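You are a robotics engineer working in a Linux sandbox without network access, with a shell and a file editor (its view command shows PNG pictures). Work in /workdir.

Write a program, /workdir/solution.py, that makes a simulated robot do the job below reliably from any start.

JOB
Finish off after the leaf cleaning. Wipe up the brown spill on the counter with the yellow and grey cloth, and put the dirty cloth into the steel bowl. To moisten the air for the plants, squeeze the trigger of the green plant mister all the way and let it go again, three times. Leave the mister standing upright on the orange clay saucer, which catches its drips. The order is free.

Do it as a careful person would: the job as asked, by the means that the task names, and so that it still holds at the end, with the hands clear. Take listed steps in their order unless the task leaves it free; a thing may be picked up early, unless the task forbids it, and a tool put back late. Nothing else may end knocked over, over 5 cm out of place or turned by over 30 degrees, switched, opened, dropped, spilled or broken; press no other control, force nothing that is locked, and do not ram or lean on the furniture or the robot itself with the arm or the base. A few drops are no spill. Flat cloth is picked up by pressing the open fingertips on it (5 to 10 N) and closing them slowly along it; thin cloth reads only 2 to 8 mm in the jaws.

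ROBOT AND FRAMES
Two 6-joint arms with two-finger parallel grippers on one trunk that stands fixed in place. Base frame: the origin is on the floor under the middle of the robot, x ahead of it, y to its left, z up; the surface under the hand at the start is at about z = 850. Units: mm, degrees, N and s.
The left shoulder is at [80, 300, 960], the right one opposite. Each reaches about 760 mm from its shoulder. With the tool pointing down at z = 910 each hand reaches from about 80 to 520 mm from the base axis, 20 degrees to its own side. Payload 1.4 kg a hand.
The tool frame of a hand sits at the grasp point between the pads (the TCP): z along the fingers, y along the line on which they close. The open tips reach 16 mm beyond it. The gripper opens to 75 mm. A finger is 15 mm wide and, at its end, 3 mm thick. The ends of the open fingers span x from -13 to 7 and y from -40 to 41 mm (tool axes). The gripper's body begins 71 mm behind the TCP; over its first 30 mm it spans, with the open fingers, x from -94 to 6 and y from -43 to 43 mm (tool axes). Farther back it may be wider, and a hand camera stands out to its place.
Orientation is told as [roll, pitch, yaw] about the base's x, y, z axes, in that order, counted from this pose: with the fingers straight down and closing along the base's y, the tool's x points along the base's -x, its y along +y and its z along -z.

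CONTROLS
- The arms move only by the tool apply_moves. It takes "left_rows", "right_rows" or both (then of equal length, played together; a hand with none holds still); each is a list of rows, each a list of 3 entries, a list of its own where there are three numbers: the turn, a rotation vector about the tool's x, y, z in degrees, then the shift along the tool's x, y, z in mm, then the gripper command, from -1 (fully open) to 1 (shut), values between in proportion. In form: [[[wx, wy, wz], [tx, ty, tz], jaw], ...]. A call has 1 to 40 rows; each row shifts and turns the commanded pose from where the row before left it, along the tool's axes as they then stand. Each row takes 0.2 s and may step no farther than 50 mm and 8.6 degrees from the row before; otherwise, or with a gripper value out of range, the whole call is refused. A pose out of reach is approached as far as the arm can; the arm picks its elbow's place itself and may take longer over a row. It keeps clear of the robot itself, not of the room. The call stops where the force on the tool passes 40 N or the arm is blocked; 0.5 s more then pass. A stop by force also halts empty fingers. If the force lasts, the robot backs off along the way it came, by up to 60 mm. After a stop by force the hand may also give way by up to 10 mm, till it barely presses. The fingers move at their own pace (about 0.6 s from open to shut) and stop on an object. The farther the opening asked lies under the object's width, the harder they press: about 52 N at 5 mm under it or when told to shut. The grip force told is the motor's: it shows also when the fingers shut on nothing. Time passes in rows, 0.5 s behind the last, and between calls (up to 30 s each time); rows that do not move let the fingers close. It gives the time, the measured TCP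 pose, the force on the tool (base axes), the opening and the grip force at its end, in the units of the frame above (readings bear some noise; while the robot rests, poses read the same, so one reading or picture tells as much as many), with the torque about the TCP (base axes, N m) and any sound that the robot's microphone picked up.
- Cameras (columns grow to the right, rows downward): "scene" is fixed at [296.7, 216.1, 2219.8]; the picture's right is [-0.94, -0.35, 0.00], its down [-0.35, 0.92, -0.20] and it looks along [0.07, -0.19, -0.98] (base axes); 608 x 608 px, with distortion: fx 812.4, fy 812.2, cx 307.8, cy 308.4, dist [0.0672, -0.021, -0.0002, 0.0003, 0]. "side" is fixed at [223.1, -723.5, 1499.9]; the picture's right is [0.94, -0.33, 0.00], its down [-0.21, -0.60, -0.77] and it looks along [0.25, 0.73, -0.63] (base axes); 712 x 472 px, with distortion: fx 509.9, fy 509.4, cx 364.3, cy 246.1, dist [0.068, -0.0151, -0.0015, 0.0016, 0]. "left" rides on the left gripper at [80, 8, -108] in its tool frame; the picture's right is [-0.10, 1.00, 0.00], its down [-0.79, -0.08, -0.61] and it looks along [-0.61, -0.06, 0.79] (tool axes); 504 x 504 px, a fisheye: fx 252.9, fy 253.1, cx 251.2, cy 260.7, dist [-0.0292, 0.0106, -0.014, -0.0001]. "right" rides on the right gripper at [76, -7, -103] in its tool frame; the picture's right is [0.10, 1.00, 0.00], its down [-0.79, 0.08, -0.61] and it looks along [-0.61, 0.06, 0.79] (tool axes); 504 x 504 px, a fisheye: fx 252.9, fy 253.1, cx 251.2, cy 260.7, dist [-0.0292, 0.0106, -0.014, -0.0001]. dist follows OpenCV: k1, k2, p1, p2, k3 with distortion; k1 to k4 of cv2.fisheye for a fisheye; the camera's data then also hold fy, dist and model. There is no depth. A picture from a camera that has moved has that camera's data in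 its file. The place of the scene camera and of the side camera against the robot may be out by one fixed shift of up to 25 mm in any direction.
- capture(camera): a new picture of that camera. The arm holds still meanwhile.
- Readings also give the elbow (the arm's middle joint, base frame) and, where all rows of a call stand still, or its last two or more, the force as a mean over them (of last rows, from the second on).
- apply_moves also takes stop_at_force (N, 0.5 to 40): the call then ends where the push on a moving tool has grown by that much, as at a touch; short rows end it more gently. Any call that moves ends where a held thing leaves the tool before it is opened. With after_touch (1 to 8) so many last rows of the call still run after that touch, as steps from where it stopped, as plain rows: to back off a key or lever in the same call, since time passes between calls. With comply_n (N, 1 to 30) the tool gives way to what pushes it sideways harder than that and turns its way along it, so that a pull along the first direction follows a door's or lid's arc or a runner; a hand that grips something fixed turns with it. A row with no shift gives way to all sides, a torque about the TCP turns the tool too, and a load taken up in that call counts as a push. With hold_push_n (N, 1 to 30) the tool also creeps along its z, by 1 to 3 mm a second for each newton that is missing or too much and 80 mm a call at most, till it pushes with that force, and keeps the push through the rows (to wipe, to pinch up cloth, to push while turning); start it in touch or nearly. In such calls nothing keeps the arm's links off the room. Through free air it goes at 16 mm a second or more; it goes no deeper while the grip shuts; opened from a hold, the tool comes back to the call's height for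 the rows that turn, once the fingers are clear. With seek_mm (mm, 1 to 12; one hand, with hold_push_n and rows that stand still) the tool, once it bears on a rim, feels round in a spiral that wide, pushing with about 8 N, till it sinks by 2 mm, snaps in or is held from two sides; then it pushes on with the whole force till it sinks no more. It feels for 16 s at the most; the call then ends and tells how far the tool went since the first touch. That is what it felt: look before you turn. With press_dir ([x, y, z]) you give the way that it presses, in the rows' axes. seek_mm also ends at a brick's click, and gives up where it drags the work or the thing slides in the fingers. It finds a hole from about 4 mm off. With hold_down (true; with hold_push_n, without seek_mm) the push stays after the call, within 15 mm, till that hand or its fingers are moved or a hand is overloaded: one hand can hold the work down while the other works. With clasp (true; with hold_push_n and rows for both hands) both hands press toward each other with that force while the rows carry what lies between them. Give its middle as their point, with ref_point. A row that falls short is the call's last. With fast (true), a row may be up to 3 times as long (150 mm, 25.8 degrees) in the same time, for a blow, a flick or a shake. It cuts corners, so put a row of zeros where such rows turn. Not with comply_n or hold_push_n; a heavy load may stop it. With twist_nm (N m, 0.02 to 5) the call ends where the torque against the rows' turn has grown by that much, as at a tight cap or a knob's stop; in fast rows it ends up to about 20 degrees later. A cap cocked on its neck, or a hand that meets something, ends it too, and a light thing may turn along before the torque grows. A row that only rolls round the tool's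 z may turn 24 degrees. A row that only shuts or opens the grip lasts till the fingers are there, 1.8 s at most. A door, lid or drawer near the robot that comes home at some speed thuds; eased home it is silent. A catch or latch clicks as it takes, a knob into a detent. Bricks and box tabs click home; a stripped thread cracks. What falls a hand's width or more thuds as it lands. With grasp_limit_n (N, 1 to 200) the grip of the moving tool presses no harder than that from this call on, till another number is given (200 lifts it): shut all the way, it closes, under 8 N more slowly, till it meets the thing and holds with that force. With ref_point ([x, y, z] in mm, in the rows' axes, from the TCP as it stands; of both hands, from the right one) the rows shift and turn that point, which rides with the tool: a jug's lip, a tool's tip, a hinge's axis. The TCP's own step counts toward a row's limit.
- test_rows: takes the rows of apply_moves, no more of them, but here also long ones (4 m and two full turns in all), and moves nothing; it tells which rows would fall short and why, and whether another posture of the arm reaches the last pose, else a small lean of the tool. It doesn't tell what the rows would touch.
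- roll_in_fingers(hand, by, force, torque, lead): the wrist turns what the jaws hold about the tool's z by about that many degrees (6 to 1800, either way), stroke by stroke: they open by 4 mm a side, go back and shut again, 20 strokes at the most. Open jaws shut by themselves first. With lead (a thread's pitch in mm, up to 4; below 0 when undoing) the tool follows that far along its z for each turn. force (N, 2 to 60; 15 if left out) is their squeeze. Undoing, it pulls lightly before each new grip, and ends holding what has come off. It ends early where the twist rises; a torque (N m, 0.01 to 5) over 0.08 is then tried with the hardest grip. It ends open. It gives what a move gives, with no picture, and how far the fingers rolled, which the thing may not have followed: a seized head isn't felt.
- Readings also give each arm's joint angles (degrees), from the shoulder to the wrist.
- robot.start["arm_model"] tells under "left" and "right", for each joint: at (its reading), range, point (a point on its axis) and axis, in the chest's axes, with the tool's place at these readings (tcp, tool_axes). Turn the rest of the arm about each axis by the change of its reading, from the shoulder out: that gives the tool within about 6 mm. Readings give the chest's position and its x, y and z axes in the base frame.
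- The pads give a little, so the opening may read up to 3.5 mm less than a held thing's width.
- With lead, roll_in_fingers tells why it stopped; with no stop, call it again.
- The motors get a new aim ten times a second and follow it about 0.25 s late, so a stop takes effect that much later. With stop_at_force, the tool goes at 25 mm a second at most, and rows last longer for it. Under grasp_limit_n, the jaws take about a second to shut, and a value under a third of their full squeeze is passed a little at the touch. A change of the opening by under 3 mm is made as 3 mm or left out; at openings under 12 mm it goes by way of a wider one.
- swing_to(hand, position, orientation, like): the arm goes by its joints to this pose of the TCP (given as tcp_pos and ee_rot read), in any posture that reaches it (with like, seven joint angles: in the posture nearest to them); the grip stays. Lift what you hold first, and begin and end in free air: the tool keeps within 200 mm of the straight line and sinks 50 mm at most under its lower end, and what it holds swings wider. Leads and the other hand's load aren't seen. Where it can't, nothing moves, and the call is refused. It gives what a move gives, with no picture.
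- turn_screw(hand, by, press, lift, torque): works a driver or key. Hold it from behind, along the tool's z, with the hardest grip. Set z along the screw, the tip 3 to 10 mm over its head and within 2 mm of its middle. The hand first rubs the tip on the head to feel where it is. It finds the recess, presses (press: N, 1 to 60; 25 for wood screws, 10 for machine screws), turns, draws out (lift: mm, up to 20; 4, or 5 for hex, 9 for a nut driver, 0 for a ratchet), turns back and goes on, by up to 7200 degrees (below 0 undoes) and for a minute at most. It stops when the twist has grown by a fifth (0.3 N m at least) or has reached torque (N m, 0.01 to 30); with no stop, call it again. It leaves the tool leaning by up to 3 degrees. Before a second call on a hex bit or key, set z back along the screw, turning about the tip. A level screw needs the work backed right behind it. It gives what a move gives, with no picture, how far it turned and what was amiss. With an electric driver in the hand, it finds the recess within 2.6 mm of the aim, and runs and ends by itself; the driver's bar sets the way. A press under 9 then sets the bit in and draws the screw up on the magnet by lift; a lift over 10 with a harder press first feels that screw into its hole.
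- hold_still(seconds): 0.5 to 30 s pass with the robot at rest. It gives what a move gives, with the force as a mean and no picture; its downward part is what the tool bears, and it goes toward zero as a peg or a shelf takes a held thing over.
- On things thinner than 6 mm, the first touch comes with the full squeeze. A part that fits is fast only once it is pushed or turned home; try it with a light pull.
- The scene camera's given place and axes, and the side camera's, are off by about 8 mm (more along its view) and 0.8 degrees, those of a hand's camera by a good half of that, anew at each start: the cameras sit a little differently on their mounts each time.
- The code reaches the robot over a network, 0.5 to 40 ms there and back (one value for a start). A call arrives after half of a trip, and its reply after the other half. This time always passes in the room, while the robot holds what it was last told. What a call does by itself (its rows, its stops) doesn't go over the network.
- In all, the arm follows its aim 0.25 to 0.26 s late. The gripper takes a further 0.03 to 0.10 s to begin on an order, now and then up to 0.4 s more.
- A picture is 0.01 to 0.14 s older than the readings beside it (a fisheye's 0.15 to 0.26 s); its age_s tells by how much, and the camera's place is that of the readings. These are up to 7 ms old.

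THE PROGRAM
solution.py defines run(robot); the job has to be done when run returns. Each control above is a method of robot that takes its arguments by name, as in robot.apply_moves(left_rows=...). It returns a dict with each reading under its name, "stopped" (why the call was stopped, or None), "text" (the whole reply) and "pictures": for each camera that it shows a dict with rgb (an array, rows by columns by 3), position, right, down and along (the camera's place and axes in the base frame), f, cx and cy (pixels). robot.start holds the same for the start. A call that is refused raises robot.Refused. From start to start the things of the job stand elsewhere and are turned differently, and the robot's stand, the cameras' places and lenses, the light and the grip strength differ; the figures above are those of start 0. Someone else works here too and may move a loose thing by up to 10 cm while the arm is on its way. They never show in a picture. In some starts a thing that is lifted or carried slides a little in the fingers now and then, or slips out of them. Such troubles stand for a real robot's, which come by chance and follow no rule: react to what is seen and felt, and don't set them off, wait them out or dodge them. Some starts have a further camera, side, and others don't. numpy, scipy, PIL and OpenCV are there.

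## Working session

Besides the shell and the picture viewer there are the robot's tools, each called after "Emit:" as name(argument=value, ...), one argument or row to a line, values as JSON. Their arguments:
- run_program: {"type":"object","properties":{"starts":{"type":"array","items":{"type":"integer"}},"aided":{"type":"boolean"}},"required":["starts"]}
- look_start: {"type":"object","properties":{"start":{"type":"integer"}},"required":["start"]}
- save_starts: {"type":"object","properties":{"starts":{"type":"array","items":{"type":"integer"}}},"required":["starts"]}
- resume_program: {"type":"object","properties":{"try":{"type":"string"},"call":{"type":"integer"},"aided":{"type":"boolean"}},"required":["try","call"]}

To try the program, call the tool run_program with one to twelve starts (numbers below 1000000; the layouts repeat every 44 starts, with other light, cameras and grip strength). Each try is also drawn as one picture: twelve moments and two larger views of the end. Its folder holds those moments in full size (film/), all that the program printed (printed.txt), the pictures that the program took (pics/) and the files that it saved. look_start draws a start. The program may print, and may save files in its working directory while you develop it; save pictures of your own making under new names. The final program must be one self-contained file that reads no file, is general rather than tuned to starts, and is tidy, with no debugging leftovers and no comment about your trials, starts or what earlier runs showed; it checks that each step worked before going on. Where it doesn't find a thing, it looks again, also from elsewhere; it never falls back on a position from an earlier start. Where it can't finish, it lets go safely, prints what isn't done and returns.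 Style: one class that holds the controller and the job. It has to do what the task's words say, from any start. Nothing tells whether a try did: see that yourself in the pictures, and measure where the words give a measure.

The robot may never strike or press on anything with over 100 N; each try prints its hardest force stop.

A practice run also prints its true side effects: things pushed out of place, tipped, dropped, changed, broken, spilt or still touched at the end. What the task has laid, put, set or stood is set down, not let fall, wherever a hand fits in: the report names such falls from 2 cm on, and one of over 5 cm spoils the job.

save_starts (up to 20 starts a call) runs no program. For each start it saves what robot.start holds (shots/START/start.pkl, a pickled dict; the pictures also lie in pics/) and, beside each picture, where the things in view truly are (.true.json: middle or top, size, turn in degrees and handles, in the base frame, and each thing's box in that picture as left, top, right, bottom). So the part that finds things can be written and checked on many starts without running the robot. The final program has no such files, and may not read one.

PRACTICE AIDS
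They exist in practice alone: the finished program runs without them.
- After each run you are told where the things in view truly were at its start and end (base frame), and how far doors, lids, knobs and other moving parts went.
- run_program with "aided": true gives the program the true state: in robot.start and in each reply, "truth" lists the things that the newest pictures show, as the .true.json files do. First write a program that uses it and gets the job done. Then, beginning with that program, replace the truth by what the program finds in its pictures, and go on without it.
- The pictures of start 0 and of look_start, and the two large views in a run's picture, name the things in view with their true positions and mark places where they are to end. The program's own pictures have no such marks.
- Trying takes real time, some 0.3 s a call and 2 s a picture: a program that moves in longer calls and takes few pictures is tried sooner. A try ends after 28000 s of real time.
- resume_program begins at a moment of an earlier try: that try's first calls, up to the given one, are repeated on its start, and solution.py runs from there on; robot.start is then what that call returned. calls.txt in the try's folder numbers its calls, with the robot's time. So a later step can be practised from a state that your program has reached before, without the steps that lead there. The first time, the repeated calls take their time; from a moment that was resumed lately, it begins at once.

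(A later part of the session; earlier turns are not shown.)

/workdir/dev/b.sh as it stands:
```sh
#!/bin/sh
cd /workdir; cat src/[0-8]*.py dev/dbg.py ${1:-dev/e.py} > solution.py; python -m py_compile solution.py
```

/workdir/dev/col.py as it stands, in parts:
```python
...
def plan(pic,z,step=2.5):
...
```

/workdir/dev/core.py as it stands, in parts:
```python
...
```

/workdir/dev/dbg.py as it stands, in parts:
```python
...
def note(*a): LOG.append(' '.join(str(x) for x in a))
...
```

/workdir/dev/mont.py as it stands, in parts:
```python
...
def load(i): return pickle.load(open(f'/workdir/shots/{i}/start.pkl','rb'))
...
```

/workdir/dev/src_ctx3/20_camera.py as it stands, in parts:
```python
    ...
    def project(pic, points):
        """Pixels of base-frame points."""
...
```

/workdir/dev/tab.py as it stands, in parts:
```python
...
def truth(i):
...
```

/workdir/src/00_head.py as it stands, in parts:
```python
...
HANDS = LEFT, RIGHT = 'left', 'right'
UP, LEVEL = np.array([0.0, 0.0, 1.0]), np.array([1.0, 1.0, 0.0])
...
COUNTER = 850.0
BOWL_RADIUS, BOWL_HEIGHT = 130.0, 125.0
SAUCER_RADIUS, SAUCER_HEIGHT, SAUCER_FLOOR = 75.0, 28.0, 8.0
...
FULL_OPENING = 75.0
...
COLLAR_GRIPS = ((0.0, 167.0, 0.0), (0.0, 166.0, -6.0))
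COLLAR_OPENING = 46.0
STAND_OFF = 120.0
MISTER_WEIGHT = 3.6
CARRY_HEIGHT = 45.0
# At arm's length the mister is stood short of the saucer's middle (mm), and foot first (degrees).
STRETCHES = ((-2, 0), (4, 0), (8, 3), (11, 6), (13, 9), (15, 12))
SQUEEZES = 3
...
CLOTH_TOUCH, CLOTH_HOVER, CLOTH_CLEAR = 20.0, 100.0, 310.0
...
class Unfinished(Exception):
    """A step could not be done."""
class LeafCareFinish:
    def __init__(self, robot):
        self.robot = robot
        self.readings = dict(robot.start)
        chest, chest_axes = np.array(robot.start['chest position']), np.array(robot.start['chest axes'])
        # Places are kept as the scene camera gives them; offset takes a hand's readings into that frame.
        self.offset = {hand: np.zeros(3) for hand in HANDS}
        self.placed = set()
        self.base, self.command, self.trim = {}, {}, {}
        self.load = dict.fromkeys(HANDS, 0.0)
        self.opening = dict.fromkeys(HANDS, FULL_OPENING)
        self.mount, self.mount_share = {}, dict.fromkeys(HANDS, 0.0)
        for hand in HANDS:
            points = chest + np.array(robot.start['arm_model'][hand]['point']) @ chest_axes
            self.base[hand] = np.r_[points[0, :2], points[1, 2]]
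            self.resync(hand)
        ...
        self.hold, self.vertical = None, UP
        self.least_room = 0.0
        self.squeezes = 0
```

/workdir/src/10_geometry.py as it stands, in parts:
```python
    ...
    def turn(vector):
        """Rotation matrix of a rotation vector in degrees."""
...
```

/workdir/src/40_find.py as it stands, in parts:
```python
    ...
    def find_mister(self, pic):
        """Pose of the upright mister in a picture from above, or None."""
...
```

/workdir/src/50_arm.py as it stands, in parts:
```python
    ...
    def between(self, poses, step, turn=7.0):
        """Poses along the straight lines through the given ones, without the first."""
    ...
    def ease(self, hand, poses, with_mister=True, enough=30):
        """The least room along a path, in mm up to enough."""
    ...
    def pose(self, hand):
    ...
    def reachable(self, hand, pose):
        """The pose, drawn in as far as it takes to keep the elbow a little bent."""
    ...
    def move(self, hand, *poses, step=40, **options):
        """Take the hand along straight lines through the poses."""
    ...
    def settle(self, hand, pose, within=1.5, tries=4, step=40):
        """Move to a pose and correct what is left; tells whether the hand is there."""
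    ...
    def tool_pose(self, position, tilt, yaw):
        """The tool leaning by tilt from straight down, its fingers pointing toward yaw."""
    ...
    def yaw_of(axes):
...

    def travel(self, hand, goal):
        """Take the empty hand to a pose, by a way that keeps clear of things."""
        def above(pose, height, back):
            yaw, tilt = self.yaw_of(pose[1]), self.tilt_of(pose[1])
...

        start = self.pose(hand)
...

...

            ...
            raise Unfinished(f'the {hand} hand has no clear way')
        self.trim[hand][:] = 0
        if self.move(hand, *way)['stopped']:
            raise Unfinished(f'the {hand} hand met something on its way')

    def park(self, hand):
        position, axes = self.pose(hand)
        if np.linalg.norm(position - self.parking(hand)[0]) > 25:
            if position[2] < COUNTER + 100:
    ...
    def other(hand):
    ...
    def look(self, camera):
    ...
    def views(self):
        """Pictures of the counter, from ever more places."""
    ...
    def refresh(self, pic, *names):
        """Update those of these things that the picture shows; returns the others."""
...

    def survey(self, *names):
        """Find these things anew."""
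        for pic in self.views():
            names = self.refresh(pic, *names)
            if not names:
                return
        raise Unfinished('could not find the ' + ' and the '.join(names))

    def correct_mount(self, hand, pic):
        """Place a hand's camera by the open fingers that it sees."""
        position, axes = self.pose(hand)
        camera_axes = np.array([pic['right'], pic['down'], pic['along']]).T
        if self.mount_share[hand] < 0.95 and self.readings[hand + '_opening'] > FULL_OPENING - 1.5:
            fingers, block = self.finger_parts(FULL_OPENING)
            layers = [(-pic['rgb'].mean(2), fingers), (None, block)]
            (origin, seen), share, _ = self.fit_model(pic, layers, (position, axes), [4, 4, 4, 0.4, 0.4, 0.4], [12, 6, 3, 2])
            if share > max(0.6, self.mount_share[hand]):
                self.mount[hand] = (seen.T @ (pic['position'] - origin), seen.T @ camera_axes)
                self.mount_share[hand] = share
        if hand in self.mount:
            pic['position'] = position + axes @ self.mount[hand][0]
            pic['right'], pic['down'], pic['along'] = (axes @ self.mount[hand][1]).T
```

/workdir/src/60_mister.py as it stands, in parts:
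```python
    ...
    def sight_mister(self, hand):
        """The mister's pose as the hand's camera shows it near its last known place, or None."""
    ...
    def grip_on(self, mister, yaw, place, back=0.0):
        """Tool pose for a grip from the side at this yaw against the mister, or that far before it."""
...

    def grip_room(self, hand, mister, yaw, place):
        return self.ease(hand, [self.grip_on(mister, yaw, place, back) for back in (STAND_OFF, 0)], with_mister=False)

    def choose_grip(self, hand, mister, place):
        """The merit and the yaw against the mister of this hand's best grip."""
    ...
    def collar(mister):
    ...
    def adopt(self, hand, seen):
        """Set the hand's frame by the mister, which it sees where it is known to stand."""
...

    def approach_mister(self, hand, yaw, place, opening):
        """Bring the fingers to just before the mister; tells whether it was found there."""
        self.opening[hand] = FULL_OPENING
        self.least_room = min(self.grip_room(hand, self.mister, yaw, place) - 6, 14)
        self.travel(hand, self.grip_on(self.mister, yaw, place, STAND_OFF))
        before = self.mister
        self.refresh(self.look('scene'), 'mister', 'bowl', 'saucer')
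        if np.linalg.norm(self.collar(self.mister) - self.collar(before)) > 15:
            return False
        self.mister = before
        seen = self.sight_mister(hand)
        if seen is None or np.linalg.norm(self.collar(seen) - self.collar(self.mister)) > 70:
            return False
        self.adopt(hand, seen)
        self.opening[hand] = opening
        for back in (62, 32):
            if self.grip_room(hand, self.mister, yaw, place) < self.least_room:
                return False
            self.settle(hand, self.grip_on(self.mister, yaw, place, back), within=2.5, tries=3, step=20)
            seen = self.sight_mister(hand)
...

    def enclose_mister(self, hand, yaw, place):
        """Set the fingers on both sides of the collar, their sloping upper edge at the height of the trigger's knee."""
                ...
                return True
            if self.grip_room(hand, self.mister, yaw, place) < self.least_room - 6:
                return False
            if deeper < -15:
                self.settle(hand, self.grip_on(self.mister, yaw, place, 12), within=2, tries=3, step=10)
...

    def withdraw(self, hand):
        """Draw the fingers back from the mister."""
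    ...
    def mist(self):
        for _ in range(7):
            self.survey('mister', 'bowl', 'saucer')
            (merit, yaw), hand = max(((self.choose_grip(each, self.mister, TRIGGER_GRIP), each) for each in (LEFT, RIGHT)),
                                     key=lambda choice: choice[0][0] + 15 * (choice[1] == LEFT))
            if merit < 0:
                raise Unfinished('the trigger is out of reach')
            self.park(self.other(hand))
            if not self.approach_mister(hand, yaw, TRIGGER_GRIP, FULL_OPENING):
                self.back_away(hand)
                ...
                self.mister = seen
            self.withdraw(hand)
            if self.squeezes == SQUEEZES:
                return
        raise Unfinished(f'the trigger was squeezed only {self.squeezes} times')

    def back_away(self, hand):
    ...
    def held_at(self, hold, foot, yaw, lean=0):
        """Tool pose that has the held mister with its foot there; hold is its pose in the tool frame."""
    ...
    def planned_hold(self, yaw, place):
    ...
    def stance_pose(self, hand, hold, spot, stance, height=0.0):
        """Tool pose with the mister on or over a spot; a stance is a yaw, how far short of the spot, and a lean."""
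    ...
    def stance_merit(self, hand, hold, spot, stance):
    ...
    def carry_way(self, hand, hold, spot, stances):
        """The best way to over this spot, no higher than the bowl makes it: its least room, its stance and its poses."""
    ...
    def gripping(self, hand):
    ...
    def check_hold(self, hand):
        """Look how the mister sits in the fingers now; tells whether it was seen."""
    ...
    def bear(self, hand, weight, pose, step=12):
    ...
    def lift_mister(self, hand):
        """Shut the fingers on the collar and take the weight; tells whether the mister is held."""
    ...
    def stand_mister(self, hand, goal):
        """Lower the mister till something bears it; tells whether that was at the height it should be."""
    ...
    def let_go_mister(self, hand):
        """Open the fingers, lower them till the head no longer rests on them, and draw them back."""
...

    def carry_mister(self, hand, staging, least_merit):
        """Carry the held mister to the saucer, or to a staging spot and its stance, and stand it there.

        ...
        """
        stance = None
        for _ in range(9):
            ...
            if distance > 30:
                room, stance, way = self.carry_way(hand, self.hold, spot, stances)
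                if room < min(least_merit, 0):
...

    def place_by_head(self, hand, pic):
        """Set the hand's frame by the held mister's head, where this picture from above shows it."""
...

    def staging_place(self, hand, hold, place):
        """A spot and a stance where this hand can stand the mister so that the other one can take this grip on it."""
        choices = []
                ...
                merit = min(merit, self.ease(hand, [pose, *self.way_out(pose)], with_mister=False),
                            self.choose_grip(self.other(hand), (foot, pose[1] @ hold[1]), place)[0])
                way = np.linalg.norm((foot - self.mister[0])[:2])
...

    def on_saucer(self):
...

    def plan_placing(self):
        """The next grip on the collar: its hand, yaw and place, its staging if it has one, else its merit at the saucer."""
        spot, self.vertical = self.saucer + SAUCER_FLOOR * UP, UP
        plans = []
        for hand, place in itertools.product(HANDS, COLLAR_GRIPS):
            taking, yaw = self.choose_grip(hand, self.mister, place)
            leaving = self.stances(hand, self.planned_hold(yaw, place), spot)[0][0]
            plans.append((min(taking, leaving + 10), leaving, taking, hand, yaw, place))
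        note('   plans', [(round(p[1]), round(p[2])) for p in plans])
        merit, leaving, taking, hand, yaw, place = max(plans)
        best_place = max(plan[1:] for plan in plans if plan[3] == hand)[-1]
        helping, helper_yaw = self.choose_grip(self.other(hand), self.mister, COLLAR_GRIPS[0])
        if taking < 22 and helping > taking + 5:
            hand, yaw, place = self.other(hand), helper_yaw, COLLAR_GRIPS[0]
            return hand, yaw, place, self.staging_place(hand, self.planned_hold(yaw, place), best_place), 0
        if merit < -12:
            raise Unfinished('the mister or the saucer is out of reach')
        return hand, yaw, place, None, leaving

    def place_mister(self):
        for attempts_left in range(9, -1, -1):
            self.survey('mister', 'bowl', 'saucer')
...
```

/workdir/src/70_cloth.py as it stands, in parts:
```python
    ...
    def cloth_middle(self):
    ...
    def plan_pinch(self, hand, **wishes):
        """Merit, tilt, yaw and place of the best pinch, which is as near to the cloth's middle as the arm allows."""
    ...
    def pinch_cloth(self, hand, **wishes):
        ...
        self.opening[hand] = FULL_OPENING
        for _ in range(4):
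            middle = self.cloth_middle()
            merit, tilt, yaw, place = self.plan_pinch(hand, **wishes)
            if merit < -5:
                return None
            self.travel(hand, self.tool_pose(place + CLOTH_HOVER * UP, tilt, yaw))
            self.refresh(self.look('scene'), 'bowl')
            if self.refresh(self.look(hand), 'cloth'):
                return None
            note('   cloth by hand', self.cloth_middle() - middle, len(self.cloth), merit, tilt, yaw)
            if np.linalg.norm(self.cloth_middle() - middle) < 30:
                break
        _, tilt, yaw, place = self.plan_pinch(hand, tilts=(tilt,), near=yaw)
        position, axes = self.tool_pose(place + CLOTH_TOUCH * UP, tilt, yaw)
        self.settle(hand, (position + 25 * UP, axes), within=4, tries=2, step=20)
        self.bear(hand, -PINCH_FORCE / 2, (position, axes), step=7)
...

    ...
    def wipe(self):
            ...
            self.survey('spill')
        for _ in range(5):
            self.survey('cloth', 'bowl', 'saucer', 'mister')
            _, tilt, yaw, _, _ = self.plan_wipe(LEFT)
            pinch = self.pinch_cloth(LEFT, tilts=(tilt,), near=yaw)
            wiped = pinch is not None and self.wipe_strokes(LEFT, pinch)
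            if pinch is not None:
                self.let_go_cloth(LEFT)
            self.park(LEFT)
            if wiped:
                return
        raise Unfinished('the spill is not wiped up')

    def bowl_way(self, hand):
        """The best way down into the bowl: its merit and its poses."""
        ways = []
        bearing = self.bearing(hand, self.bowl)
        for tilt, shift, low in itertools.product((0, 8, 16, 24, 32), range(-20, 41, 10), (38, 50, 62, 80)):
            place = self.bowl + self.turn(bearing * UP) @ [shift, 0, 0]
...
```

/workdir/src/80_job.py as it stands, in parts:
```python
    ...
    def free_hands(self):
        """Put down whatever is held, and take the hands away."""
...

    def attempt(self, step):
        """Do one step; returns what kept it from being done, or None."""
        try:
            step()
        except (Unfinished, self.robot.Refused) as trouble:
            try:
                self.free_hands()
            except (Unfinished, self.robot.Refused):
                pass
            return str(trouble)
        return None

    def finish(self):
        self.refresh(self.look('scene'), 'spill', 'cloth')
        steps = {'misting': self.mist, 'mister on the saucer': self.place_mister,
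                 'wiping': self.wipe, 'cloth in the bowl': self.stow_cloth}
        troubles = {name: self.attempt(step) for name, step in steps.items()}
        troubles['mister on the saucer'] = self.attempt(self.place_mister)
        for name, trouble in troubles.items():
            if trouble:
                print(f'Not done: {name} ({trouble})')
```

```bash
cd /workdir && cp -r src dev/src_ctx4 && python - <<'E'
import re
def sub(f,a,b):
    s=open(f).read(); assert s.count(a)==1,(f,a,s.count(a)); open(f,'w').write(s.replace(a,b))
A,M,C,J,H='src/50_arm.py','src/60_mister.py','src/70_cloth.py','src/80_job.py','src/00_head.py'
sub(A,'''    def travel(self, hand, goal):
        """Take the empty hand to a pose, by a way that keeps clear of things."""
''','''    def follow(self, hand, way, step=40):
        """Go along a way leg by leg, with a look after each; tells whether nothing came between."""
        poses = self.between([self.pose(hand), *way], 40, 15)
        for leg in np.array_split(np.arange(len(poses)), np.ceil(len(poses) / 5)):
            if self.move(hand, *(poses[i] for i in leg), step=step)['stopped'] or self.things_moved():
                return False
        return True

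    def clear_way(self, hand, goal):
        """Poses that take the empty hand to a goal, clear of things."""
''')
sub(A,'''        self.trim[hand][:] = 0
        if self.move(hand, *way)['stopped']:
            raise Unfinished(f'the {hand} hand met something on its way')
''','''        self.trim[hand][:] = 0
        return way

    def travel(self, hand, goal):
        if self.move(hand, *self.clear_way(hand, goal))['stopped']:
            raise Unfinished(f'the {hand} hand met something on its way')
''')
sub(A,'''    def survey(self, *names):
        """Find these things anew."""
        for pic in self.views():
            names = self.refresh(pic, *names)
            if not names:
                return
        raise Unfinished('could not find the ' + ' and the '.join(names))
''','''    def survey(self, *names):
        """Find these things anew, and on the way whatever else stands about."""
        for pic in self.views():
            if pic['fixed']:
                self.refresh(pic, *{'bowl', 'saucer', 'mister'}.difference(names))
            names = self.refresh(pic, *names)
            if not names:
                return
        raise Unfinished('could not find the ' + ' and the '.join(names))

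    def things_moved(self):
        """Look from above; tells whether the bowl, the saucer or the standing mister is somewhere else now."""
        def places():
            return [self.bowl, self.saucer, None if self.mister is None else self.collar(self.mister)]

        before, mister = places(), self.mister
        self.refresh(self.look('scene'), 'bowl', 'saucer', *(['mister'] if self.hold is None else []))
        shifts = [0 if old is None else np.linalg.norm(new - old) for old, new in zip(before, places())]
        note('   shifts', np.round(shifts))
        if mister is not None and shifts[2] < 15:
            self.mister = mister
        return max(shifts) >= 15
''')
sub(A,"if pic['fixed']:","if 'model' not in pic or pic['model'] != 'fisheye':")
sub(A,"if 'model' not in pic or pic['model'] != 'fisheye':","if pic.get('model') != 'fisheye':")

sub(M,'''    def grip_room(self, hand, mister, yaw, place):
        return self.ease(hand, [self.grip_on(mister, yaw, place, back) for back in (STAND_OFF, 0)], with_mister=False)
''','''    def grip_room(self, hand, mister, yaw, place, back=STAND_OFF):
        return self.ease(hand, [self.grip_on(mister, yaw, place, each) for each in (back, 0)], with_mister=False)
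''')
sub(M,'''    def approach_mister(self, hand, yaw, place, opening):
        """Bring the fingers to just before the mister; tells whether it was found there."""
        self.opening[hand] = FULL_OPENING
        self.least_room = min(self.grip_room(hand, self.mister, yaw, place) - 6, 14)
        self.travel(hand, self.grip_on(self.mister, yaw, place, STAND_OFF))
        before = self.mister
        self.refresh(self.look('scene'), 'mister', 'bowl', 'saucer')
        if np.linalg.norm(self.collar(self.mister) - self.collar(before)) > 15:
            return False
        self.mister = before
        seen = self.sight_mister(hand)
''','''    def approach_mister(self, hand, yaw, place, opening, daring):
        """Bring the fingers to just before the mister; tells whether it was found there, with the room foreseen.

        daring: by how many mm more than usual the room may turn out less.
        """
        self.opening[hand] = FULL_OPENING
        least_room = min(self.grip_room(hand, self.mister, yaw, place) - 6, 14) - daring
        if not self.follow(hand, self.clear_way(hand, self.grip_on(self.mister, yaw, place, STAND_OFF))):
            return False
        seen = self.sight_mister(hand)
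''')
sub(M,'''            if self.grip_room(hand, self.mister, yaw, place) < self.least_room:
                return False
            self.settle''','''            if self.grip_room(hand, self.mister, yaw, place, back) < least_room:
                return False
            self.settle''')
sub(M,'''            self.adopt(hand, seen)
        return True
''','''            self.adopt(hand, seen)
        return not self.things_moved()
''')
sub(M,'''            if self.grip_room(hand, self.mister, yaw, place) < self.least_room - 6:
                return False
''','')
sub(H,"        self.least_room = 0.0\n","")
sub(M,'''        for _ in range(7):
            self.survey('mister', 'bowl', 'saucer')
            (merit, yaw), hand''','''        for attempt in range(8):
            if self.squeezes == SQUEEZES:
                return
            self.survey('mister')
            (merit, yaw), hand''')
sub(M,"            if merit < 0:\n                raise Unfinished('the trigger is out of reach')","            if merit < -20:\n                raise Unfinished('the trigger is out of reach')")
sub(M,"TRIGGER_GRIP, FULL_OPENING):","TRIGGER_GRIP, FULL_OPENING, 5 * attempt):")
sub(M,'''            self.withdraw(hand)
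            if self.squeezes == SQUEEZES:
                return
        raise Unfinished(f'the trigger was squeezed only {self.squeezes} times')
''','''            self.withdraw(hand)
        if self.squeezes < SQUEEZES:
            raise Unfinished(f'the trigger was squeezed only {self.squeezes} times')
''')
s=open(M).read()
a=s.index('    def carry_mister'); b=s.index('    def place_by_head')
s=s[:a]+'''    def spoilt_hold(self, hand, first_hold, spot):
        """Whether the mister has slid in the fingers so far that a new grip serves much better at this spot."""
        if np.linalg.norm(self.collar(self.hold) - self.collar(first_hold)) < 5:
            return False
        merit, first_merit = (self.stances(hand, hold, spot)[0][0] for hold in (self.hold, first_hold))
        return merit < min(first_merit - 10, 0)

    def carry_mister(self, hand, first_hold, staging=None):
        """Carry the held mister to the saucer, or to a staging spot and its stance, and stand it there."""
        origin, stance = self.mister[0], None
        for _ in range(12):
            self.check_hold(hand)
            if not self.gripping(hand):
                return
            pic = self.look('scene')
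            self.refresh(pic, 'saucer', 'bowl')
            self.place_by_head(hand, pic)
            spot = self.saucer + SAUCER_FLOOR * UP
            if staging is None and first_hold is not None and self.spoilt_hold(hand, first_hold, spot):
                staging, stance = self.staging_place(hand, self.hold, hand), None
            spot, stances = (spot, self.stances(hand, self.hold, spot)) if staging is None else (staging[0], [(30, staging[1])])
            note('   stances', [(round(m), np.round(s)) for m, s in stances])
            distance = np.inf
            if stance and (staging or self.stance_merit(hand, self.hold, spot, stance) > stances[0][0] - 7):
                over = self.stance_pose(hand, self.hold, spot, stance, COUNTER + CARRY_HEIGHT - spot[2])
                distance = np.linalg.norm((self.reachable(hand, over)[0] - self.pose(hand)[0])[:2])
            if distance > 30:
                room, stance, way = self.carry_way(hand, self.hold, spot, stances)
                self.follow(hand, way, step=20)
                continue
            if distance < 6:
                if self.stand_mister(hand, self.stance_pose(hand, self.hold, spot, stance)):
                    return
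                self.load[hand] = MISTER_WEIGHT
            self.settle(hand, over, within=3, tries=3, step=12)
        if self.gripping(hand):
            self.stand_aside(hand)

    def stand_aside(self, hand):
        """Stand the held mister on the counter where it is, or beside the saucer toward the middle of the counter."""
        position, axes = self.pose(hand)
        foot, yaw = (position + axes @ self.collar(self.hold)) * LEVEL + COUNTER * UP, self.yaw_of(axes)
        if np.linalg.norm(foot - self.saucer) < SAUCER_RADIUS + 50:
            feet = [self.saucer + self.turn(angle * UP) @ [SAUCER_RADIUS + 50, 0, 0] for angle in range(60, 181, 20)]
            foot = max(feet, key=lambda spot: min(self.ease(hand, [self.held_at(self.hold, spot, yaw)], with_mister=False),
                                                  np.linalg.norm(spot - self.bowl) - BOWL_RADIUS - 40))
            self.bear(hand, MISTER_WEIGHT, self.held_at(self.hold, foot + CARRY_HEIGHT * UP, yaw))
        self.stand_mister(hand, self.held_at(self.hold, foot, yaw))

'''+s[b:]
s=s.replace("origin, stance = self.mister[0], None","stance = None").replace("room, stance, way = self.carry_way","_, stance, way = self.carry_way")
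a=s.index('    def plan_placing')
s=s[:a]+'''    def plan_placing(self):
        """The next grip on the collar: its hand, yaw and place, and its staging if the other hand is to go on from there."""
        spot, self.vertical = self.saucer + SAUCER_FLOOR * UP, UP
        plans = []
        for hand, place in itertools.product(HANDS, COLLAR_GRIPS):
            taking, yaw = self.choose_grip(hand, self.mister, place)
            leaving = self.stances(hand, self.planned_hold(yaw, place), spot)[0][0]
            plans.append((min(taking, leaving + 10), leaving, taking, hand, yaw, place))
        note('   plans', [(round(p[1]), round(p[2])) for p in plans])
        _, leaving, hand = max((min(plan[1], 15), plan[1], plan[3]) for plan in plans)
        merit, _, taking, chosen, yaw, place = max(plans)
        helping, helper_yaw = self.choose_grip(self.other(hand), self.mister, COLLAR_GRIPS[0])
        if leaving < -60:
            raise Unfinished('the saucer is out of reach')
        if merit < 22 and (chosen != hand or taking < 22) and helping > merit + 5 and helping > taking - 5 * (chosen == hand):
            hold = self.planned_hold(helper_yaw, COLLAR_GRIPS[0])
            return self.other(hand), helper_yaw, COLLAR_GRIPS[0], self.staging_place(self.other(hand), hold, hand)
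        if taking < -20:
            raise Unfinished('the mister is out of reach')
        return chosen, yaw, place, None
'''
open(M,'w').write(s)
E
grep -n "plan_placing" -r src dev/*.py
```

```text
src/60_mister.py:351:    def plan_placing(self):
dev/plan.py:11:    h,yaw,pl,st,_=J.plan_placing(); out=''
dev/plan.py:13:        J.mister=(st[0],J.held_at(J.planned_hold(yaw,pl),st[0],st[1][0])[1]@J.planned_hold(yaw,pl)[1]); out='stage %s %s'%(st[0][:2],st[1][0]); h,yaw,pl,st,_=J.plan_placing()
```

```bash
cd /workdir && python - <<'E'
def sub(f,a,b):
    s=open(f).read(); assert s.count(a)==1,(f,a,s.count(a)); open(f,'w').write(s.replace(a,b))
A,M,C,J,H='src/50_arm.py','src/60_mister.py','src/70_cloth.py','src/80_job.py','src/00_head.py'
s=open(M).read()
a=s.index('    def plan_placing')
s=s[:a]+'''    def plan_placing(self, daring):
        """The next grip on the collar: its hand, yaw and place, and its staging if the other hand is to go on from there."""
        spot, self.vertical = self.saucer + SAUCER_FLOOR * UP, UP
        plans = []
        for hand, place in itertools.product(HANDS, COLLAR_GRIPS):
            taking, yaw = self.choose_grip(hand, self.mister, place)
            helping, helper_yaw = self.choose_grip(self.other(hand), self.mister, COLLAR_GRIPS[0])
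            leaving = self.stances(hand, self.planned_hold(yaw, place), spot)[0][0]
            note('   plan', hand, np.round([taking, helping, leaving]))
            plans += [(leaving + min(taking, 25), False, hand, yaw, place),
                      (leaving + min(helping, 25) - 3 - daring, True, self.other(hand), helper_yaw, COLLAR_GRIPS[0])]
        merit, staged, hand, yaw, place = max(plans)
        if merit < -70:
            raise Unfinished('the mister or the saucer is out of reach')
        return hand, yaw, place, self.staging_place(hand, self.planned_hold(yaw, place), self.other(hand)) if staged else None

    def place_mister(self):
        for attempt in range(10):
            self.survey('mister', 'saucer')
            if self.on_saucer():
                return
            self.refresh(self.look('scene'), 'cloth')
            hand, yaw, place, staging = self.plan_placing(4 * attempt)
            self.park(self.other(hand))
            if not self.approach_mister(hand, yaw, place, COLLAR_OPENING, 4 * attempt):
                self.back_away(hand)
                continue
            if self.enclose_mister(hand, yaw, place) and self.lift_mister(hand):
                self.carry_mister(hand, self.planned_hold(yaw, place) if attempt < 5 else None, staging)
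            self.let_go_mister(hand)
            self.park(hand)
        raise Unfinished('the mister is not on the saucer')
'''
open(M,'w').write(s)
sub(M,'''    def staging_place(self, hand, hold, place):
        """A spot and a stance where this hand can stand the mister so that the other one can take this grip on it."""''','''    def staging_place(self, hand, hold, taker):
        """A spot and a stance where this hand can stand the mister so that the taker gets a good grip on it."""''')
sub(M,'''                            self.choose_grip(self.other(hand), (foot, pose[1] @ hold[1]), place)[0])''','''                            *(self.choose_grip(taker, (foot, pose[1] @ hold[1]), place)[0] for place in COLLAR_GRIPS))''')
sub(M,"self.collar(first_hold)) < 5:","self.collar(first_hold)) < 7:")
sub(H,"(13, 9), (15, 12))","(13, 9), (15, 12), (18, 14))")
sub(C,'''        for _ in range(4):
            middle = self.cloth_middle()
            merit, tilt, yaw, place = self.plan_pinch(hand, **wishes)
            if merit < -5:
                return None
            self.travel(hand, self.tool_pose(place + CLOTH_HOVER * UP, tilt, yaw))
            self.refresh(self.look('scene'), 'bowl')
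            if self.refresh(self.look(hand), 'cloth'):
                return None
            note('   cloth by hand', self.cloth_middle() - middle, len(self.cloth), merit, tilt, yaw)
            if np.linalg.norm(self.cloth_middle() - middle) < 30:
                break
        _, tilt, yaw, place = self.plan_pinch(hand, tilts=(tilt,), near=yaw)
        position, axes = self.tool_pose(place + CLOTH_TOUCH * UP, tilt, yaw)
''','''        for _ in range(5):
            merit, tilt, yaw, planned = self.plan_pinch(hand, **wishes)
            if merit < -5:
                return None
            if not self.follow(hand, self.clear_way(hand, self.tool_pose(planned + CLOTH_HOVER * UP, tilt, yaw))):
                continue
            if self.refresh(self.look(hand), 'cloth'):
                return None
            merit, tilt, yaw, place = self.plan_pinch(hand, tilts=(tilt,), near=yaw)
            position, axes = self.tool_pose(place + CLOTH_TOUCH * UP, tilt, yaw)
            note('   cloth by hand', place - planned, len(self.cloth), merit, tilt, yaw)
            if (np.linalg.norm(place - planned) < 35
                    and self.ease(hand, [self.pose(hand), (position + 25 * UP, axes)]) > min(merit, 20) - 8):
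                break
        else:
            return None
''')
s=open(C).read().replace("self.survey('cloth', 'bowl', 'saucer', 'mister')","self.survey('cloth', 'bowl')"); open(C,'w').write(s)
sub(M,"self.survey('mister')","self.survey('mister')")
s=open(J).read()
a=s.index('    def attempt')
s=s[:a]+'''    def attempt(self, step):
        """Do one step, beginning anew where it fails; returns what kept it from being done, or None."""
        for _ in range(2):
            try:
                return step()
            except (Unfinished, self.robot.Refused) as trouble:
                reason = str(trouble)
            try:
                self.free_hands()
            except (Unfinished, self.robot.Refused):
                pass
        return reason

    def finish(self):
        self.refresh(self.look('scene'), 'spill', 'cloth')
        steps = [('misting', self.mist), ('mister on the saucer', self.place_mister),
                 ('wiping', self.wipe), ('cloth in the bowl', self.stow_cloth)]
        # The mister's steps come up again at the end, in case they failed or no longer hold.
        troubles = {name: self.attempt(step) for name, step in steps + steps[:2]}
        for name, trouble in troubles.items():
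            if trouble:
                print(f'Not done: {name} ({trouble})')
'''
open(J,'w').write(s)
sub('dev/plan.py',"h,yaw,pl,st,_=J.plan_placing(); out=''","h,yaw,pl,st=J.plan_placing(0); out=''")
sub('dev/plan.py',"h,yaw,pl,st,_=J.plan_placing()","h,yaw,pl,st=J.plan_placing(4)")
E
cat dev/fm.py; OMP_NUM_THREADS=1 python dev/plan.py 0 20 33 34 35 36 38 41 42 | cut -c1-200
```

```text
exec(open('/workdir/dev/core.py').read())
class R: pass
out=[]
for i in range(44):
    s=load(i); r=R(); r.start=s; J=LeafCareFinish(r); T=truth(i)
    p=s['pictures']['scene']; m=J.find_mister(p); sa=J.find_saucer(p)
    if m is None or sa is None: print(i,'missing',m is None,sa is None,J.dbg); continue
    e=(m[0]-sa)[:2]-(np.array(T['plant mister']['centre'])-T['plant saucer']['centre'])[:2]
    _,sh,hp=J.match_mister(p,m,12,head_only=True)
    out.append([J.dbg,*e,np.degrees(np.arctan2(m[1][1,0],m[1][0,0]))-90,sh,*(hp[0]-m[0])[:2]])
out=np.array(out); np.set_printoptions(precision=2); print('share ex ey yaw headshare hx hy');print(out.mean(0),out.std(0),out.min(0),out.max(0),sep='\n')
0 trig 16 right -90 0.0 take 30 leave 27 carry 30 [-12.  -2.   0.] h [45, 45, 45, 45] bowl 28   5s
20 trig 24 right -90 0.0 take 30 leave 7 carry 23 [43.  8.  3.] h [45, 113, 97, 47] bowl 28   2s
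33 trig 24 right -90 -6.0 take 30 leave 5 carry 2 [37. 13.  9.] h [54, 78, 123, 50] bowl 23   2s
34 trig 16 left -90 0.0 take 30 leave 12 carry 28 [-26.  15.  12.] h [45, 45, 45, 52] bowl 28   3s
35 trig 24 right -90 0.0 take 30 leave 22 carry 31 [28. -2.  0.] h [45, 50, 49, 45] bowl 24 stage [680.  60.] 0  4s
36 trig 16 right -90 0.0 take 30 leave 0 carry 20 [45. 11.  6.] h [45, 47, 50, 48] bowl 24   2s
38 trig 24 right -90 0.0 take 30 leave 1 carry 34 [-16.  11.   6.] h [45, 45, 45, 48] bowl 23   1s
41 trig 24 right -90 0.0 take 30 leave 2 carry 1 [29. 11.  6.] h [45, 47, 49, 48] bowl 24   2s
42 trig 24 right -90 -6.0 take 30 leave 17 carry 7 [41. 11.  6.] h [46, 48, 50, 48] bowl 24 stage [680.  60.] 0  4s
```

```bash
cd /workdir && cat > dev/occ.py <<'E'
exec(open('/workdir/dev/core.py').read())
import pickle,os
class R: pass
for d in sorted(sum((glob.glob('/workdir/runs/%s_*'%a) for a in sys.argv[1:]),[])):
    L=pickle.load(open(d+'/log.pkl','rb')); caps=[r for k,kw,r in L if k=='capture' and kw['camera']=='scene']
    fs=sorted(glob.glob(d+'/pics/*scene.png')); fs=fs[len(fs)-len(caps):]
    r=R(); r.start=load(0); J=LeafCareFinish(r); T={}; off={}; out={'plant mister':[],'steel mixing bowl':[],'plant saucer':[]}; sh=[]
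    for f,c in zip(fs,caps):
        for t in c.get('truth',[]): T[t['name']]=t
        p=json.load(open(f[:-4]+'.json')); p['rgb']=cv2.imread(f)[:,:,::-1].copy(); p['position']=np.array(p['position'])
        for n,fn in (('plant mister',J.find_mister),('steel mixing bowl',J.find_bowl),('plant saucer',J.find_saucer)):
            if n=='plant mister' and T[n]['centre'][2]>945: continue
            m=fn(p)
            if m is None: out[n].append('-'); continue
            e=(m[0] if n=='plant mister' else m)[:2]-T[n]['centre'][:2]; off.setdefault(n,e); e=np.linalg.norm(e-off[n])
            out[n].append('%.0f'%e+('(%.2f)'%J.dbg if n=='plant mister' and e>10 else ''))
    print(os.path.basename(d)); [print('  ',n[-6:],' '.join(v)) for n,v in out.items()]
E
OMP_NUM_THREADS=1 timeout 570 python dev/occ.py 017 018
```

```text
017_start20
   mister 0 0 0 1 1 0 7 9 7 9 9 7 9 9 9 9 9 9 9
   g bowl 0 0 1 1 1 1 1 3 3 1 1 1 1 1 1 1 1 0 2 2 2 2
   saucer 0 0 0 0 0 0 0 1 1 2 2 2 2 2 2 2 2 2 2 2 2 2
017_start33
   mister 0 0 0 2 2 1
   g bowl 0 0 1 1 1 0 0 1 1 1 1 1 1 1 28 27 28 30 28 28 26 26
   saucer 0 0 1 1 1 1 0 1 0 0 1 1 1 1 1 1 1 1 1 1 1 1
017_start34
   mister 0 0 0 3 1 1 13(0.77) 12(0.77) 13(0.78) 12(0.78) 13(0.77) 13(0.77) 12(0.77) 13(0.78) 12(0.77) 13(0.77) 13(0.78) 13(0.78) 13(0.77) 12(0.77) 12(0.78) 12(0.77) 12(0.78) 13(0.78) 12(0.77) 13(0.77) 13(0.78) 12(0.77) 12(0.76) 12(0.76) 12(0.76) 12(0.76) 12(0.75) 12(0.76)
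   g bowl 0 0 1 1 1 1 1 1 2 1 1 1 1 1 1 1 1 1 1 1 1 1 1 1 1 1 1 1 1 1 1 1 1 2 6 1 1
   saucer 0 0 0 0 0 0 0 1 0 1 1 1 1 1 1 1 1 1 1 1 1 1 1 1 1 1 1 1 1 1 1 1 1 1 1 1 1
017_start35
   mister 0 0 0 2 1 2 1 1 2 8 8 8 8 8 8 8 8 9 9 9 9 9
   g bowl 0 0 0 0 0 0 0 0 0 0 0 1 1 1 0 0 0 0 0 0 0 0 0 0 5 0 0
   saucer 0 0 0 0 0 0 0 0 0 0 0 0 1 1 1 1 1 1 1 1 1 1 1 1 1 1 1
017_start38
   mister 0 0 0 1 1 1 9 9 9 9 9 9 9 9 9 9 9 9 9
   g bowl 0 0 0 0 0 0 1 2 1 1 1 0 1 1 1 1 1 2 1 0 0
   saucer 0 0 0 0 0 0 0 0 0 1 0 0 0 1 0 0 0 0 0 0 0
017_start41
   mister 0 0 0 3 3 3 1 1 1 - - -
   g bowl 0 0 0 1 1 1 0 0 1 - - 34
   saucer 0 1 1 1 1 1 1 1 1 1 0 0
018_start33
   mister 0 0 0 1 1 2 8 8 8 8 8 8 8 8 8 9 8 8 8
   g bowl 0 0 1 1 1 1 0 1 1 1 1 0 1 1 1 1 1 0 0 2 2 2
   saucer 0 0 1 0 1 0 1 1 0 1 1 1 1 1 1 1 1 1 1 1 1 1
018_start36
   mister 0 0 0 0 0 0 0 0 0 0 0 0 0 0 0 0 0 0 1 1 0 9 9 9 9 9 9 9 9 9 9 9 9 9
   g bowl 0 0 1 1 1 1 1 1 1 1 1 1 1 1 1 1 1 1 1 1 1 1 1 3 4 1 1 0 1 1 1 1 1 1 2 2 2 2
   saucer 0 0 0 0 0 0 0 0 0 0 0 0 0 0 0 0 0 0 1 0 0 0 0 0 1 0 0 0 0 0 0 0 0 0 0 0 0 0
018_start41
   mister 0 0 2 4 4 3 1 1 1 14(0.82) 14(0.82) 14(0.82) 14(0.84) 14(0.84) 14(0.83) 14(0.84) 14(0.85) 14(0.81) 13(0.81) 14(0.79) 13(0.72) 14(0.77) 14(0.78) 14(0.78)
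   g bowl 0 0 0 1 1 1 1 1 0 0 1 1 5 0 0 0 0 0 0 0 0 1 2 1 4 1 1 1
   saucer 0 1 1 0 1 1 1 0 1 1 1 1 1 0 0 0 0 0 0 0 0 0 0 0 0 0 0 0
018_start42
   mister 0 0 0 2 2 1 2 2 3 14(0.78) 14(0.78) 15(0.80) 15(0.80) 15(0.80) 15(0.80) 14(0.80) 15(0.77) 13(0.77) 13(0.75) 14(0.74) 14(0.75) 13(0.75)
   g bowl 0 0 0 0 0 0 0 0 0 0 0 0 2 3 0 0 0 0 0 0 0 0 0 0 6 0 0
   saucer 0 0 0 0 0 0 0 0 0 0 0 0 1 1 0 0 0 0 0 0 0 0 0 0 0 0 0
```

```bash
cd /workdir && cat > dev/fp.py <<'E'
exec(open('/workdir/dev/core.py').read())
class R: pass
out=[]
for i in range(44):
    s=load(i); r=R(); r.start=s; J=LeafCareFinish(r); T=truth(i)
    p=dict(s['pictures']['scene']); m=J.find_mister(p); a=J.dbg
    q={k:v for k,v in s['pictures']['scene'].items() if k not in('green','white','balanced')}; im=q['rgb'].copy()
    for h in (0,80,160,220): cv2.circle(im,tuple(J.project(p,m[0]+h*UP).astype(int)),38,(40,40,40),-1)
    q['rgb']=im; J.dbg=0; m2=J.find_mister(q); out.append((a,J.dbg))
print(np.round(np.array(out).T*100).astype(int))
E
OMP_NUM_THREADS=1 timeout 500 python dev/fp.py
```

```text
[[81 84 82 78 85 83 79 83 81 78 81 84 84 82 84 85 77 83 81 79 81 84 85 80 84 82 84 80 79 83 83 84 78 88 81 80 81 84 81 77 79 85 83 82]
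 [18  0  0 31  0  0 33  0 15 15 30 21 20 35  0  0 28 15  0  0 25  0  0 27  0  0 37 25  0  0 20 22 23  0  0  0  9 38 22  0 32  0  0 35]]
```

```bash
cd /workdir && sh dev/b.sh
```

```text
(no output)
```

Emit:
run_program(
  starts=[36,41,0,9,18,27,37,23],
  aided=true,
)

```text
start 36: the program ran to its end; ended at 239 s after 203 calls; force stops 0; side effects: none; picture: runs/019_start36/film.png
truly, at the start (base frame, mm): microfibre cloth middle [457.0, 240.0, 856.0], its own corners [[582.0, 162.0, 853.0], [598.0, 229.0, 858.0], [346.0, 179.0, 859.0], [323.0, 167.0, 854.0]], 57% lying open; steel mixing bowl middle [509.0, -156.0, 912.0], turned 5.0 degrees; trigger of the mister middle [660.0, 129.0, 1030.0], turned to -0.0 degrees (shut 0.0, open 20.0); plant mister middle [660.0, 90.0, 931.0], turned -90.0 degrees; plant saucer middle [793.0, -109.0, 864.0], turned -9.0 degrees; wilted leaf middle [608.0, 470.0, 975.0], turned -90.0 degrees; mid-height leaf at the front of the middle plant middle [543.0, 501.0, 1011.0], turned to 0.0 degrees (shut 0.0, open 55.0); long leaf of the back plant middle [630.0, 330.0, 1054.0], turned to 0.4 degrees (shut 0.0, open 55.0); mid-height leaf at the front right of the middle p middle [624.0, 460.0, 1004.0], turned to 0.3 degrees (shut 0.0, open 55.0); largest low leaf at the front of the middle plant middle [560.0, 536.0, 988.0], turned to 0.0 degrees (shut 0.0, open 55.0); stalk of the mid-height leaf at the front of the m middle [595.0, 529.0, 1003.0], turned to 0.1 degrees (shut 0.0, open -45.0); stalk of the mid-height leaf at the front right of middle [635.0, 501.0, 989.0], turned to 0.0 degrees (shut 0.0, open -45.0); low leaf at the front right of the back plant middle [720.0, 258.0, 923.0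], turned to 0.0 degrees (shut 0.0, open 55.0); stalk of the largest low leaf at the front of the  middle [602.0, 538.0, 979.0], turned to 0.0 degrees (shut 0.0, open -45.0); smallest low leaf at the front of the middle plant middle [621.0, 520.0, 984.0], turned to 0.0 degrees (shut 0.0, open 55.0); larger mid-height leaf at the front left of the ba middle [672.0, 420.0, 1028.0], turned to 0.1 degrees (shut 0.0, open 55.0)
truly, at the end (base frame, mm): microfibre cloth middle [527.0, -141.0, 887.0], its own corners [[515.0, -174.0, 857.0], [524.0, -162.0, 861.0], [467.0, -134.0, 860.0], [447.0, -165.0, 865.0]], 16% lying open; steel mixing bowl middle [509.0, -156.0, 912.0], turned 5.0 degrees; trigger of the mister middle [758.0, -84.0, 1038.0], turned to -0.0 degrees (shut 0.0, open 20.0); plant mister middle [786.0, -111.0, 939.0], turned -44.0 degrees; plant saucer middle [793.0, -109.0, 864.0], turned -9.0 degrees; mid-height leaf at the front of the middle plant middle [543.0, 501.0, 1011.0], turned to 0.0 degrees (shut 0.0, open 55.0); dark leaf of the left plant middle [501.0, 613.0, 1040.0], turned to 0.8 degrees (shut 0.0, open 55.0); wilted leaf middle [608.0, 470.0, 975.0], turned -90.0 degrees; long leaf of the back plant middle [630.0, 330.0, 1054.0], turned to 0.4 degrees (shut 0.0, open 55.0); low leaf at the front right of the left plant middle [380.0, 659.0, 952.0], turned to 0.5 degrees (shut 0.0, open 55.0); high leaf at the front of the middle plant middle [569.0, 571.0, 1029.0], turned to 0.1 degrees (shut 0.0, open 55.0); mid-height leaf at the front right of the middle p middle [624.0, 460.0, 1004.0], turned to 0.3 degrees (shut 0.0, open 55.0); mid-height leaf at the front right of the left pla middle [439.0, 681.0, 1027.0], turned to 0.0 degrees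 (shut 0.0, open 55.0); second largest low leaf at the front of the middle middle [578.0, 563.0, 982.0], turned to -0.0 degrees (shut 0.0, open 55.0); high leaf at the front right of the middle plant middle [635.0, 505.0, 1031.0], turned to 0.0 degrees (shut 0.0, open 55.0); smallest low leaf at the front of the middle plant middle [621.0, 520.0, 984.0], turned to 0.0 degrees (shut 0.0, open 55.0)
truly, parts that move: trigger of the mister turns from 0 (shut) to 20 (open) degrees: -0 at the start, -0 to 20 on the way, -0 at the end; mid-height leaf at the front of the middle plant turns from 0 (shut) to 55 (open) degrees: 0 at the start, 0 to 0 on the way, 0 at the end; long leaf of the back plant turns from 0 (shut) to 55 (open) degrees: 0.4 at the start, 0.4 to 0.4 on the way, 0.4 at the end; mid-height leaf at the front right of the middle p turns from 0 (shut) to 55 (open) degrees: 0.3 at the start, 0.3 to 0.3 on the way, 0.3 at the end; largest low leaf at the front of the middle plant turns from 0 (shut) to 55 (open) degrees: 0 at the start, 0 to 0 on the way, 0 at the end; stalk of the mid-height leaf at the front of the m turns from 0 (shut) to -45 (open) degrees: 0.1 at the start, 0.1 to 0.1 on the way, 0.1 at the end; stalk of the mid-height leaf at the front right of turns from 0 (shut) to -45 (open) degrees: 0 at the start, 0 to 0 on the way, 0 at the end; low leaf at the front right of the back plant turns from 0 (shut) to 55 (open) degrees: 0 at the start, 0 to 0 on the way, 0 at the end
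calls 203 t 238.4 cpu 18 clicks 3 stops [] reach [] heard []

start 41: the program ran to its end; ended at 268 s after 218 calls; force stops 0; side effects: none; picture: runs/019_start41/film.png
truly, at the start (base frame, mm): microfibre cloth middle [507.0, 190.0, 856.0], its own corners [[632.0, 112.0, 853.0], [648.0, 179.0, 858.0], [396.0, 129.0, 859.0], [373.0, 117.0, 854.0]], 57% lying open; steel mixing bowl middle [526.0, -189.0, 912.0], turned -92.0 degrees; trigger of the mister middle [710.0, 79.0, 1030.0], turned to -0.0 degrees (shut 0.0, open 20.0); plant mister middle [710.0, 40.0, 931.0], turned -90.0 degrees; plant saucer middle [827.0, -181.0, 864.0], turned 72.0 degrees; mid-height leaf at the front of the middle plant middle [593.0, 451.0, 1011.0], turned to 0.0 degrees (shut 0.0, open 55.0); wilted leaf middle [658.0, 420.0, 975.0], turned -90.0 degrees; largest low leaf at the front of the middle plant middle [610.0, 486.0, 988.0], turned to 0.0 degrees (shut 0.0, open 55.0); low leaf at the front right of the left plant middle [430.0, 609.0, 952.0], turned to 0.5 degrees (shut 0.0, open 55.0); mid-height leaf at the front right of the middle p middle [674.0, 410.0, 1004.0], turned to 0.3 degrees (shut 0.0, open 55.0); stalk of the mid-height leaf at the front of the m middle [645.0, 479.0, 1003.0], turned to 0.1 degrees (shut 0.0, open -45.0); second largest low leaf at the front of the middle middle [628.0, 513.0, 982.0], turned to -0.0 degrees (shut 0.0, open 55.0); stalk of the largest low leaf at the front of the  middle [652.0, 488.0, 979.0], turned to 0.0 degrees (shut 0.0, open -45.0); long leaf of the back plant middle [680.0, 280.0, 1054.0], turned to 0.4 degrees (shut 0.0, open 55.0); smallest low leaf at the front of the middle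 plant middle [671.0, 470.0, 984.0], turned to 0.0 degrees (shut 0.0, open 55.0); dark leaf of the left plant middle [551.0, 563.0, 1040.0], turned to 0.8 degrees (shut 0.0, open 55.0)
truly, at the end (base frame, mm): microfibre cloth middle [558.0, -193.0, 886.0], its own corners [[483.0, -215.0, 862.0], [535.0, -235.0, 860.0], [496.0, -156.0, 865.0], [482.0, -197.0, 857.0]], 17% lying open; steel mixing bowl middle [529.0, -207.0, 912.0], turned -105.0 degrees; trigger of the mister middle [789.0, -153.0, 1038.0], turned to -0.0 degrees (shut 0.0, open 20.0); plant mister middle [809.0, -186.0, 939.0], turned -58.0 degrees; plant saucer middle [827.0, -181.0, 864.0], turned 72.0 degrees; low leaf at the front right of the left plant middle [430.0, 609.0, 952.0], turned to 0.5 degrees (shut 0.0, open 55.0); mid-height leaf at the front of the middle plant middle [593.0, 451.0, 1011.0], turned to 0.0 degrees (shut 0.0, open 55.0); dark leaf of the left plant middle [551.0, 563.0, 1040.0], turned to 0.8 degrees (shut 0.0, open 55.0); mid-height leaf at the front right of the left pla middle [489.0, 631.0, 1027.0], turned to 0.0 degrees (shut 0.0, open 55.0); smaller high leaf at the front of the left plant middle [436.0, 683.0, 1077.0], turned to 0.1 degrees (shut 0.0, open 55.0); high leaf at the front of the middle plant middle [619.0, 521.0, 1029.0], turned to 0.1 degrees (shut 0.0, open 55.0); wilted leaf middle [658.0, 420.0, 975.0], turned -90.0 degrees; mid-height leaf at the front right of the middle p middle [674.0, 410.0, 1004.0], turned to 0.3 degrees (shut 0.0, open 55.0); long leaf of the back plant middle [680.0, 280.0, 1054.0], turned to 0.4 degrees (shut 0.0, open 55.0); larger high leaf at the front of the left plant middle [522.0, 688.0, 1076.0], turned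 to 0.3 degrees (shut 0.0, open 55.0); smallest low leaf at the front of the middle plant middle [671.0, 470.0, 984.0], turned to 0.0 degrees (shut 0.0, open 55.0)
truly, parts that move: trigger of the mister turns from 0 (shut) to 20 (open) degrees: -0 at the start, -0 to 20 on the way, -0 at the end; mid-height leaf at the front of the middle plant turns from 0 (shut) to 55 (open) degrees: 0 at the start, 0 to 0 on the way, 0 at the end; largest low leaf at the front of the middle plant turns from 0 (shut) to 55 (open) degrees: 0 at the start, 0 to 0 on the way, 0 at the end; low leaf at the front right of the left plant turns from 0 (shut) to 55 (open) degrees: 0.5 at the start, 0.5 to 0.5 on the way, 0.5 at the end; mid-height leaf at the front right of the middle p turns from 0 (shut) to 55 (open) degrees: 0.3 at the start, 0.3 to 0.3 on the way, 0.3 at the end; stalk of the mid-height leaf at the front of the m turns from 0 (shut) to -45 (open) degrees: 0.1 at the start, 0.1 to 0.1 on the way, 0.1 at the end; second largest low leaf at the front of the middle turns from 0 (shut) to 55 (open) degrees: -0 at the start, -0 to -0 on the way, -0 at the end; stalk of the largest low leaf at the front of the  turns from 0 (shut) to -45 (open) degrees: 0 at the start, 0 to 0 on the way, 0 at the end
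calls 218 t 267.3 cpu 23 clicks 3 stops [] reach [] heard []

start 0: the program ran to its end; ended at 257 s after 220 calls; force stops 0; side effects: none; picture: runs/019_start0/film.png
truly, at the start (base frame, mm): microfibre cloth middle [457.0, 240.0, 856.0], its own corners [[582.0, 162.0, 853.0], [598.0, 229.0, 858.0], [346.0, 179.0, 859.0], [323.0, 167.0, 854.0]], 57% lying open; steel mixing bowl middle [418.0, -163.0, 912.0], turned -82.0 degrees; trigger of the mister middle [660.0, 129.0, 1030.0], turned to -0.0 degrees (shut 0.0, open 20.0); plant mister middle [660.0, 90.0, 931.0], turned -90.0 degrees; plant saucer middle [722.0, -90.0, 864.0], turned 154.0 degrees; wilted leaf middle [608.0, 470.0, 975.0], turned -90.0 degrees; mid-height leaf at the front of the middle plant middle [543.0, 501.0, 1011.0], turned to 0.0 degrees (shut 0.0, open 55.0); long leaf of the back plant middle [630.0, 330.0, 1054.0], turned to 0.4 degrees (shut 0.0, open 55.0); mid-height leaf at the front right of the middle p middle [624.0, 460.0, 1004.0], turned to 0.3 degrees (shut 0.0, open 55.0); largest low leaf at the front of the middle plant middle [560.0, 536.0, 988.0], turned to 0.0 degrees (shut 0.0, open 55.0); front sheet of newspaper middle [665.0, -523.0, 791.0], its own corners [[590.0, -375.0, 775.0], [562.0, -653.0, 771.0], [743.0, -671.0, 798.0], [771.0, -393.0, 801.0]], 100% lying open; stalk of the mid-height leaf at the front of the m middle [595.0, 529.0, 1003.0], turned to 0.1 degrees (shut 0.0, open -45.0); stalk of the largest low leaf at the front of the  middle [602.0, 538.0, 979.0], turned to 0.0 degrees (shut 0.0, open -45.0); stalk of the mid-height leaf at the front right of middle [635.0, 501.0, 989.0], turned to 0.0 degrees (shut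 0.0, open -45.0); smallest low leaf at the front of the middle plant middle [621.0, 520.0, 984.0], turned to 0.0 degrees (shut 0.0, open 55.0); low leaf at the front right of the back plant middle [720.0, 258.0, 923.0], turned to 0.0 degrees (shut 0.0, open 55.0)
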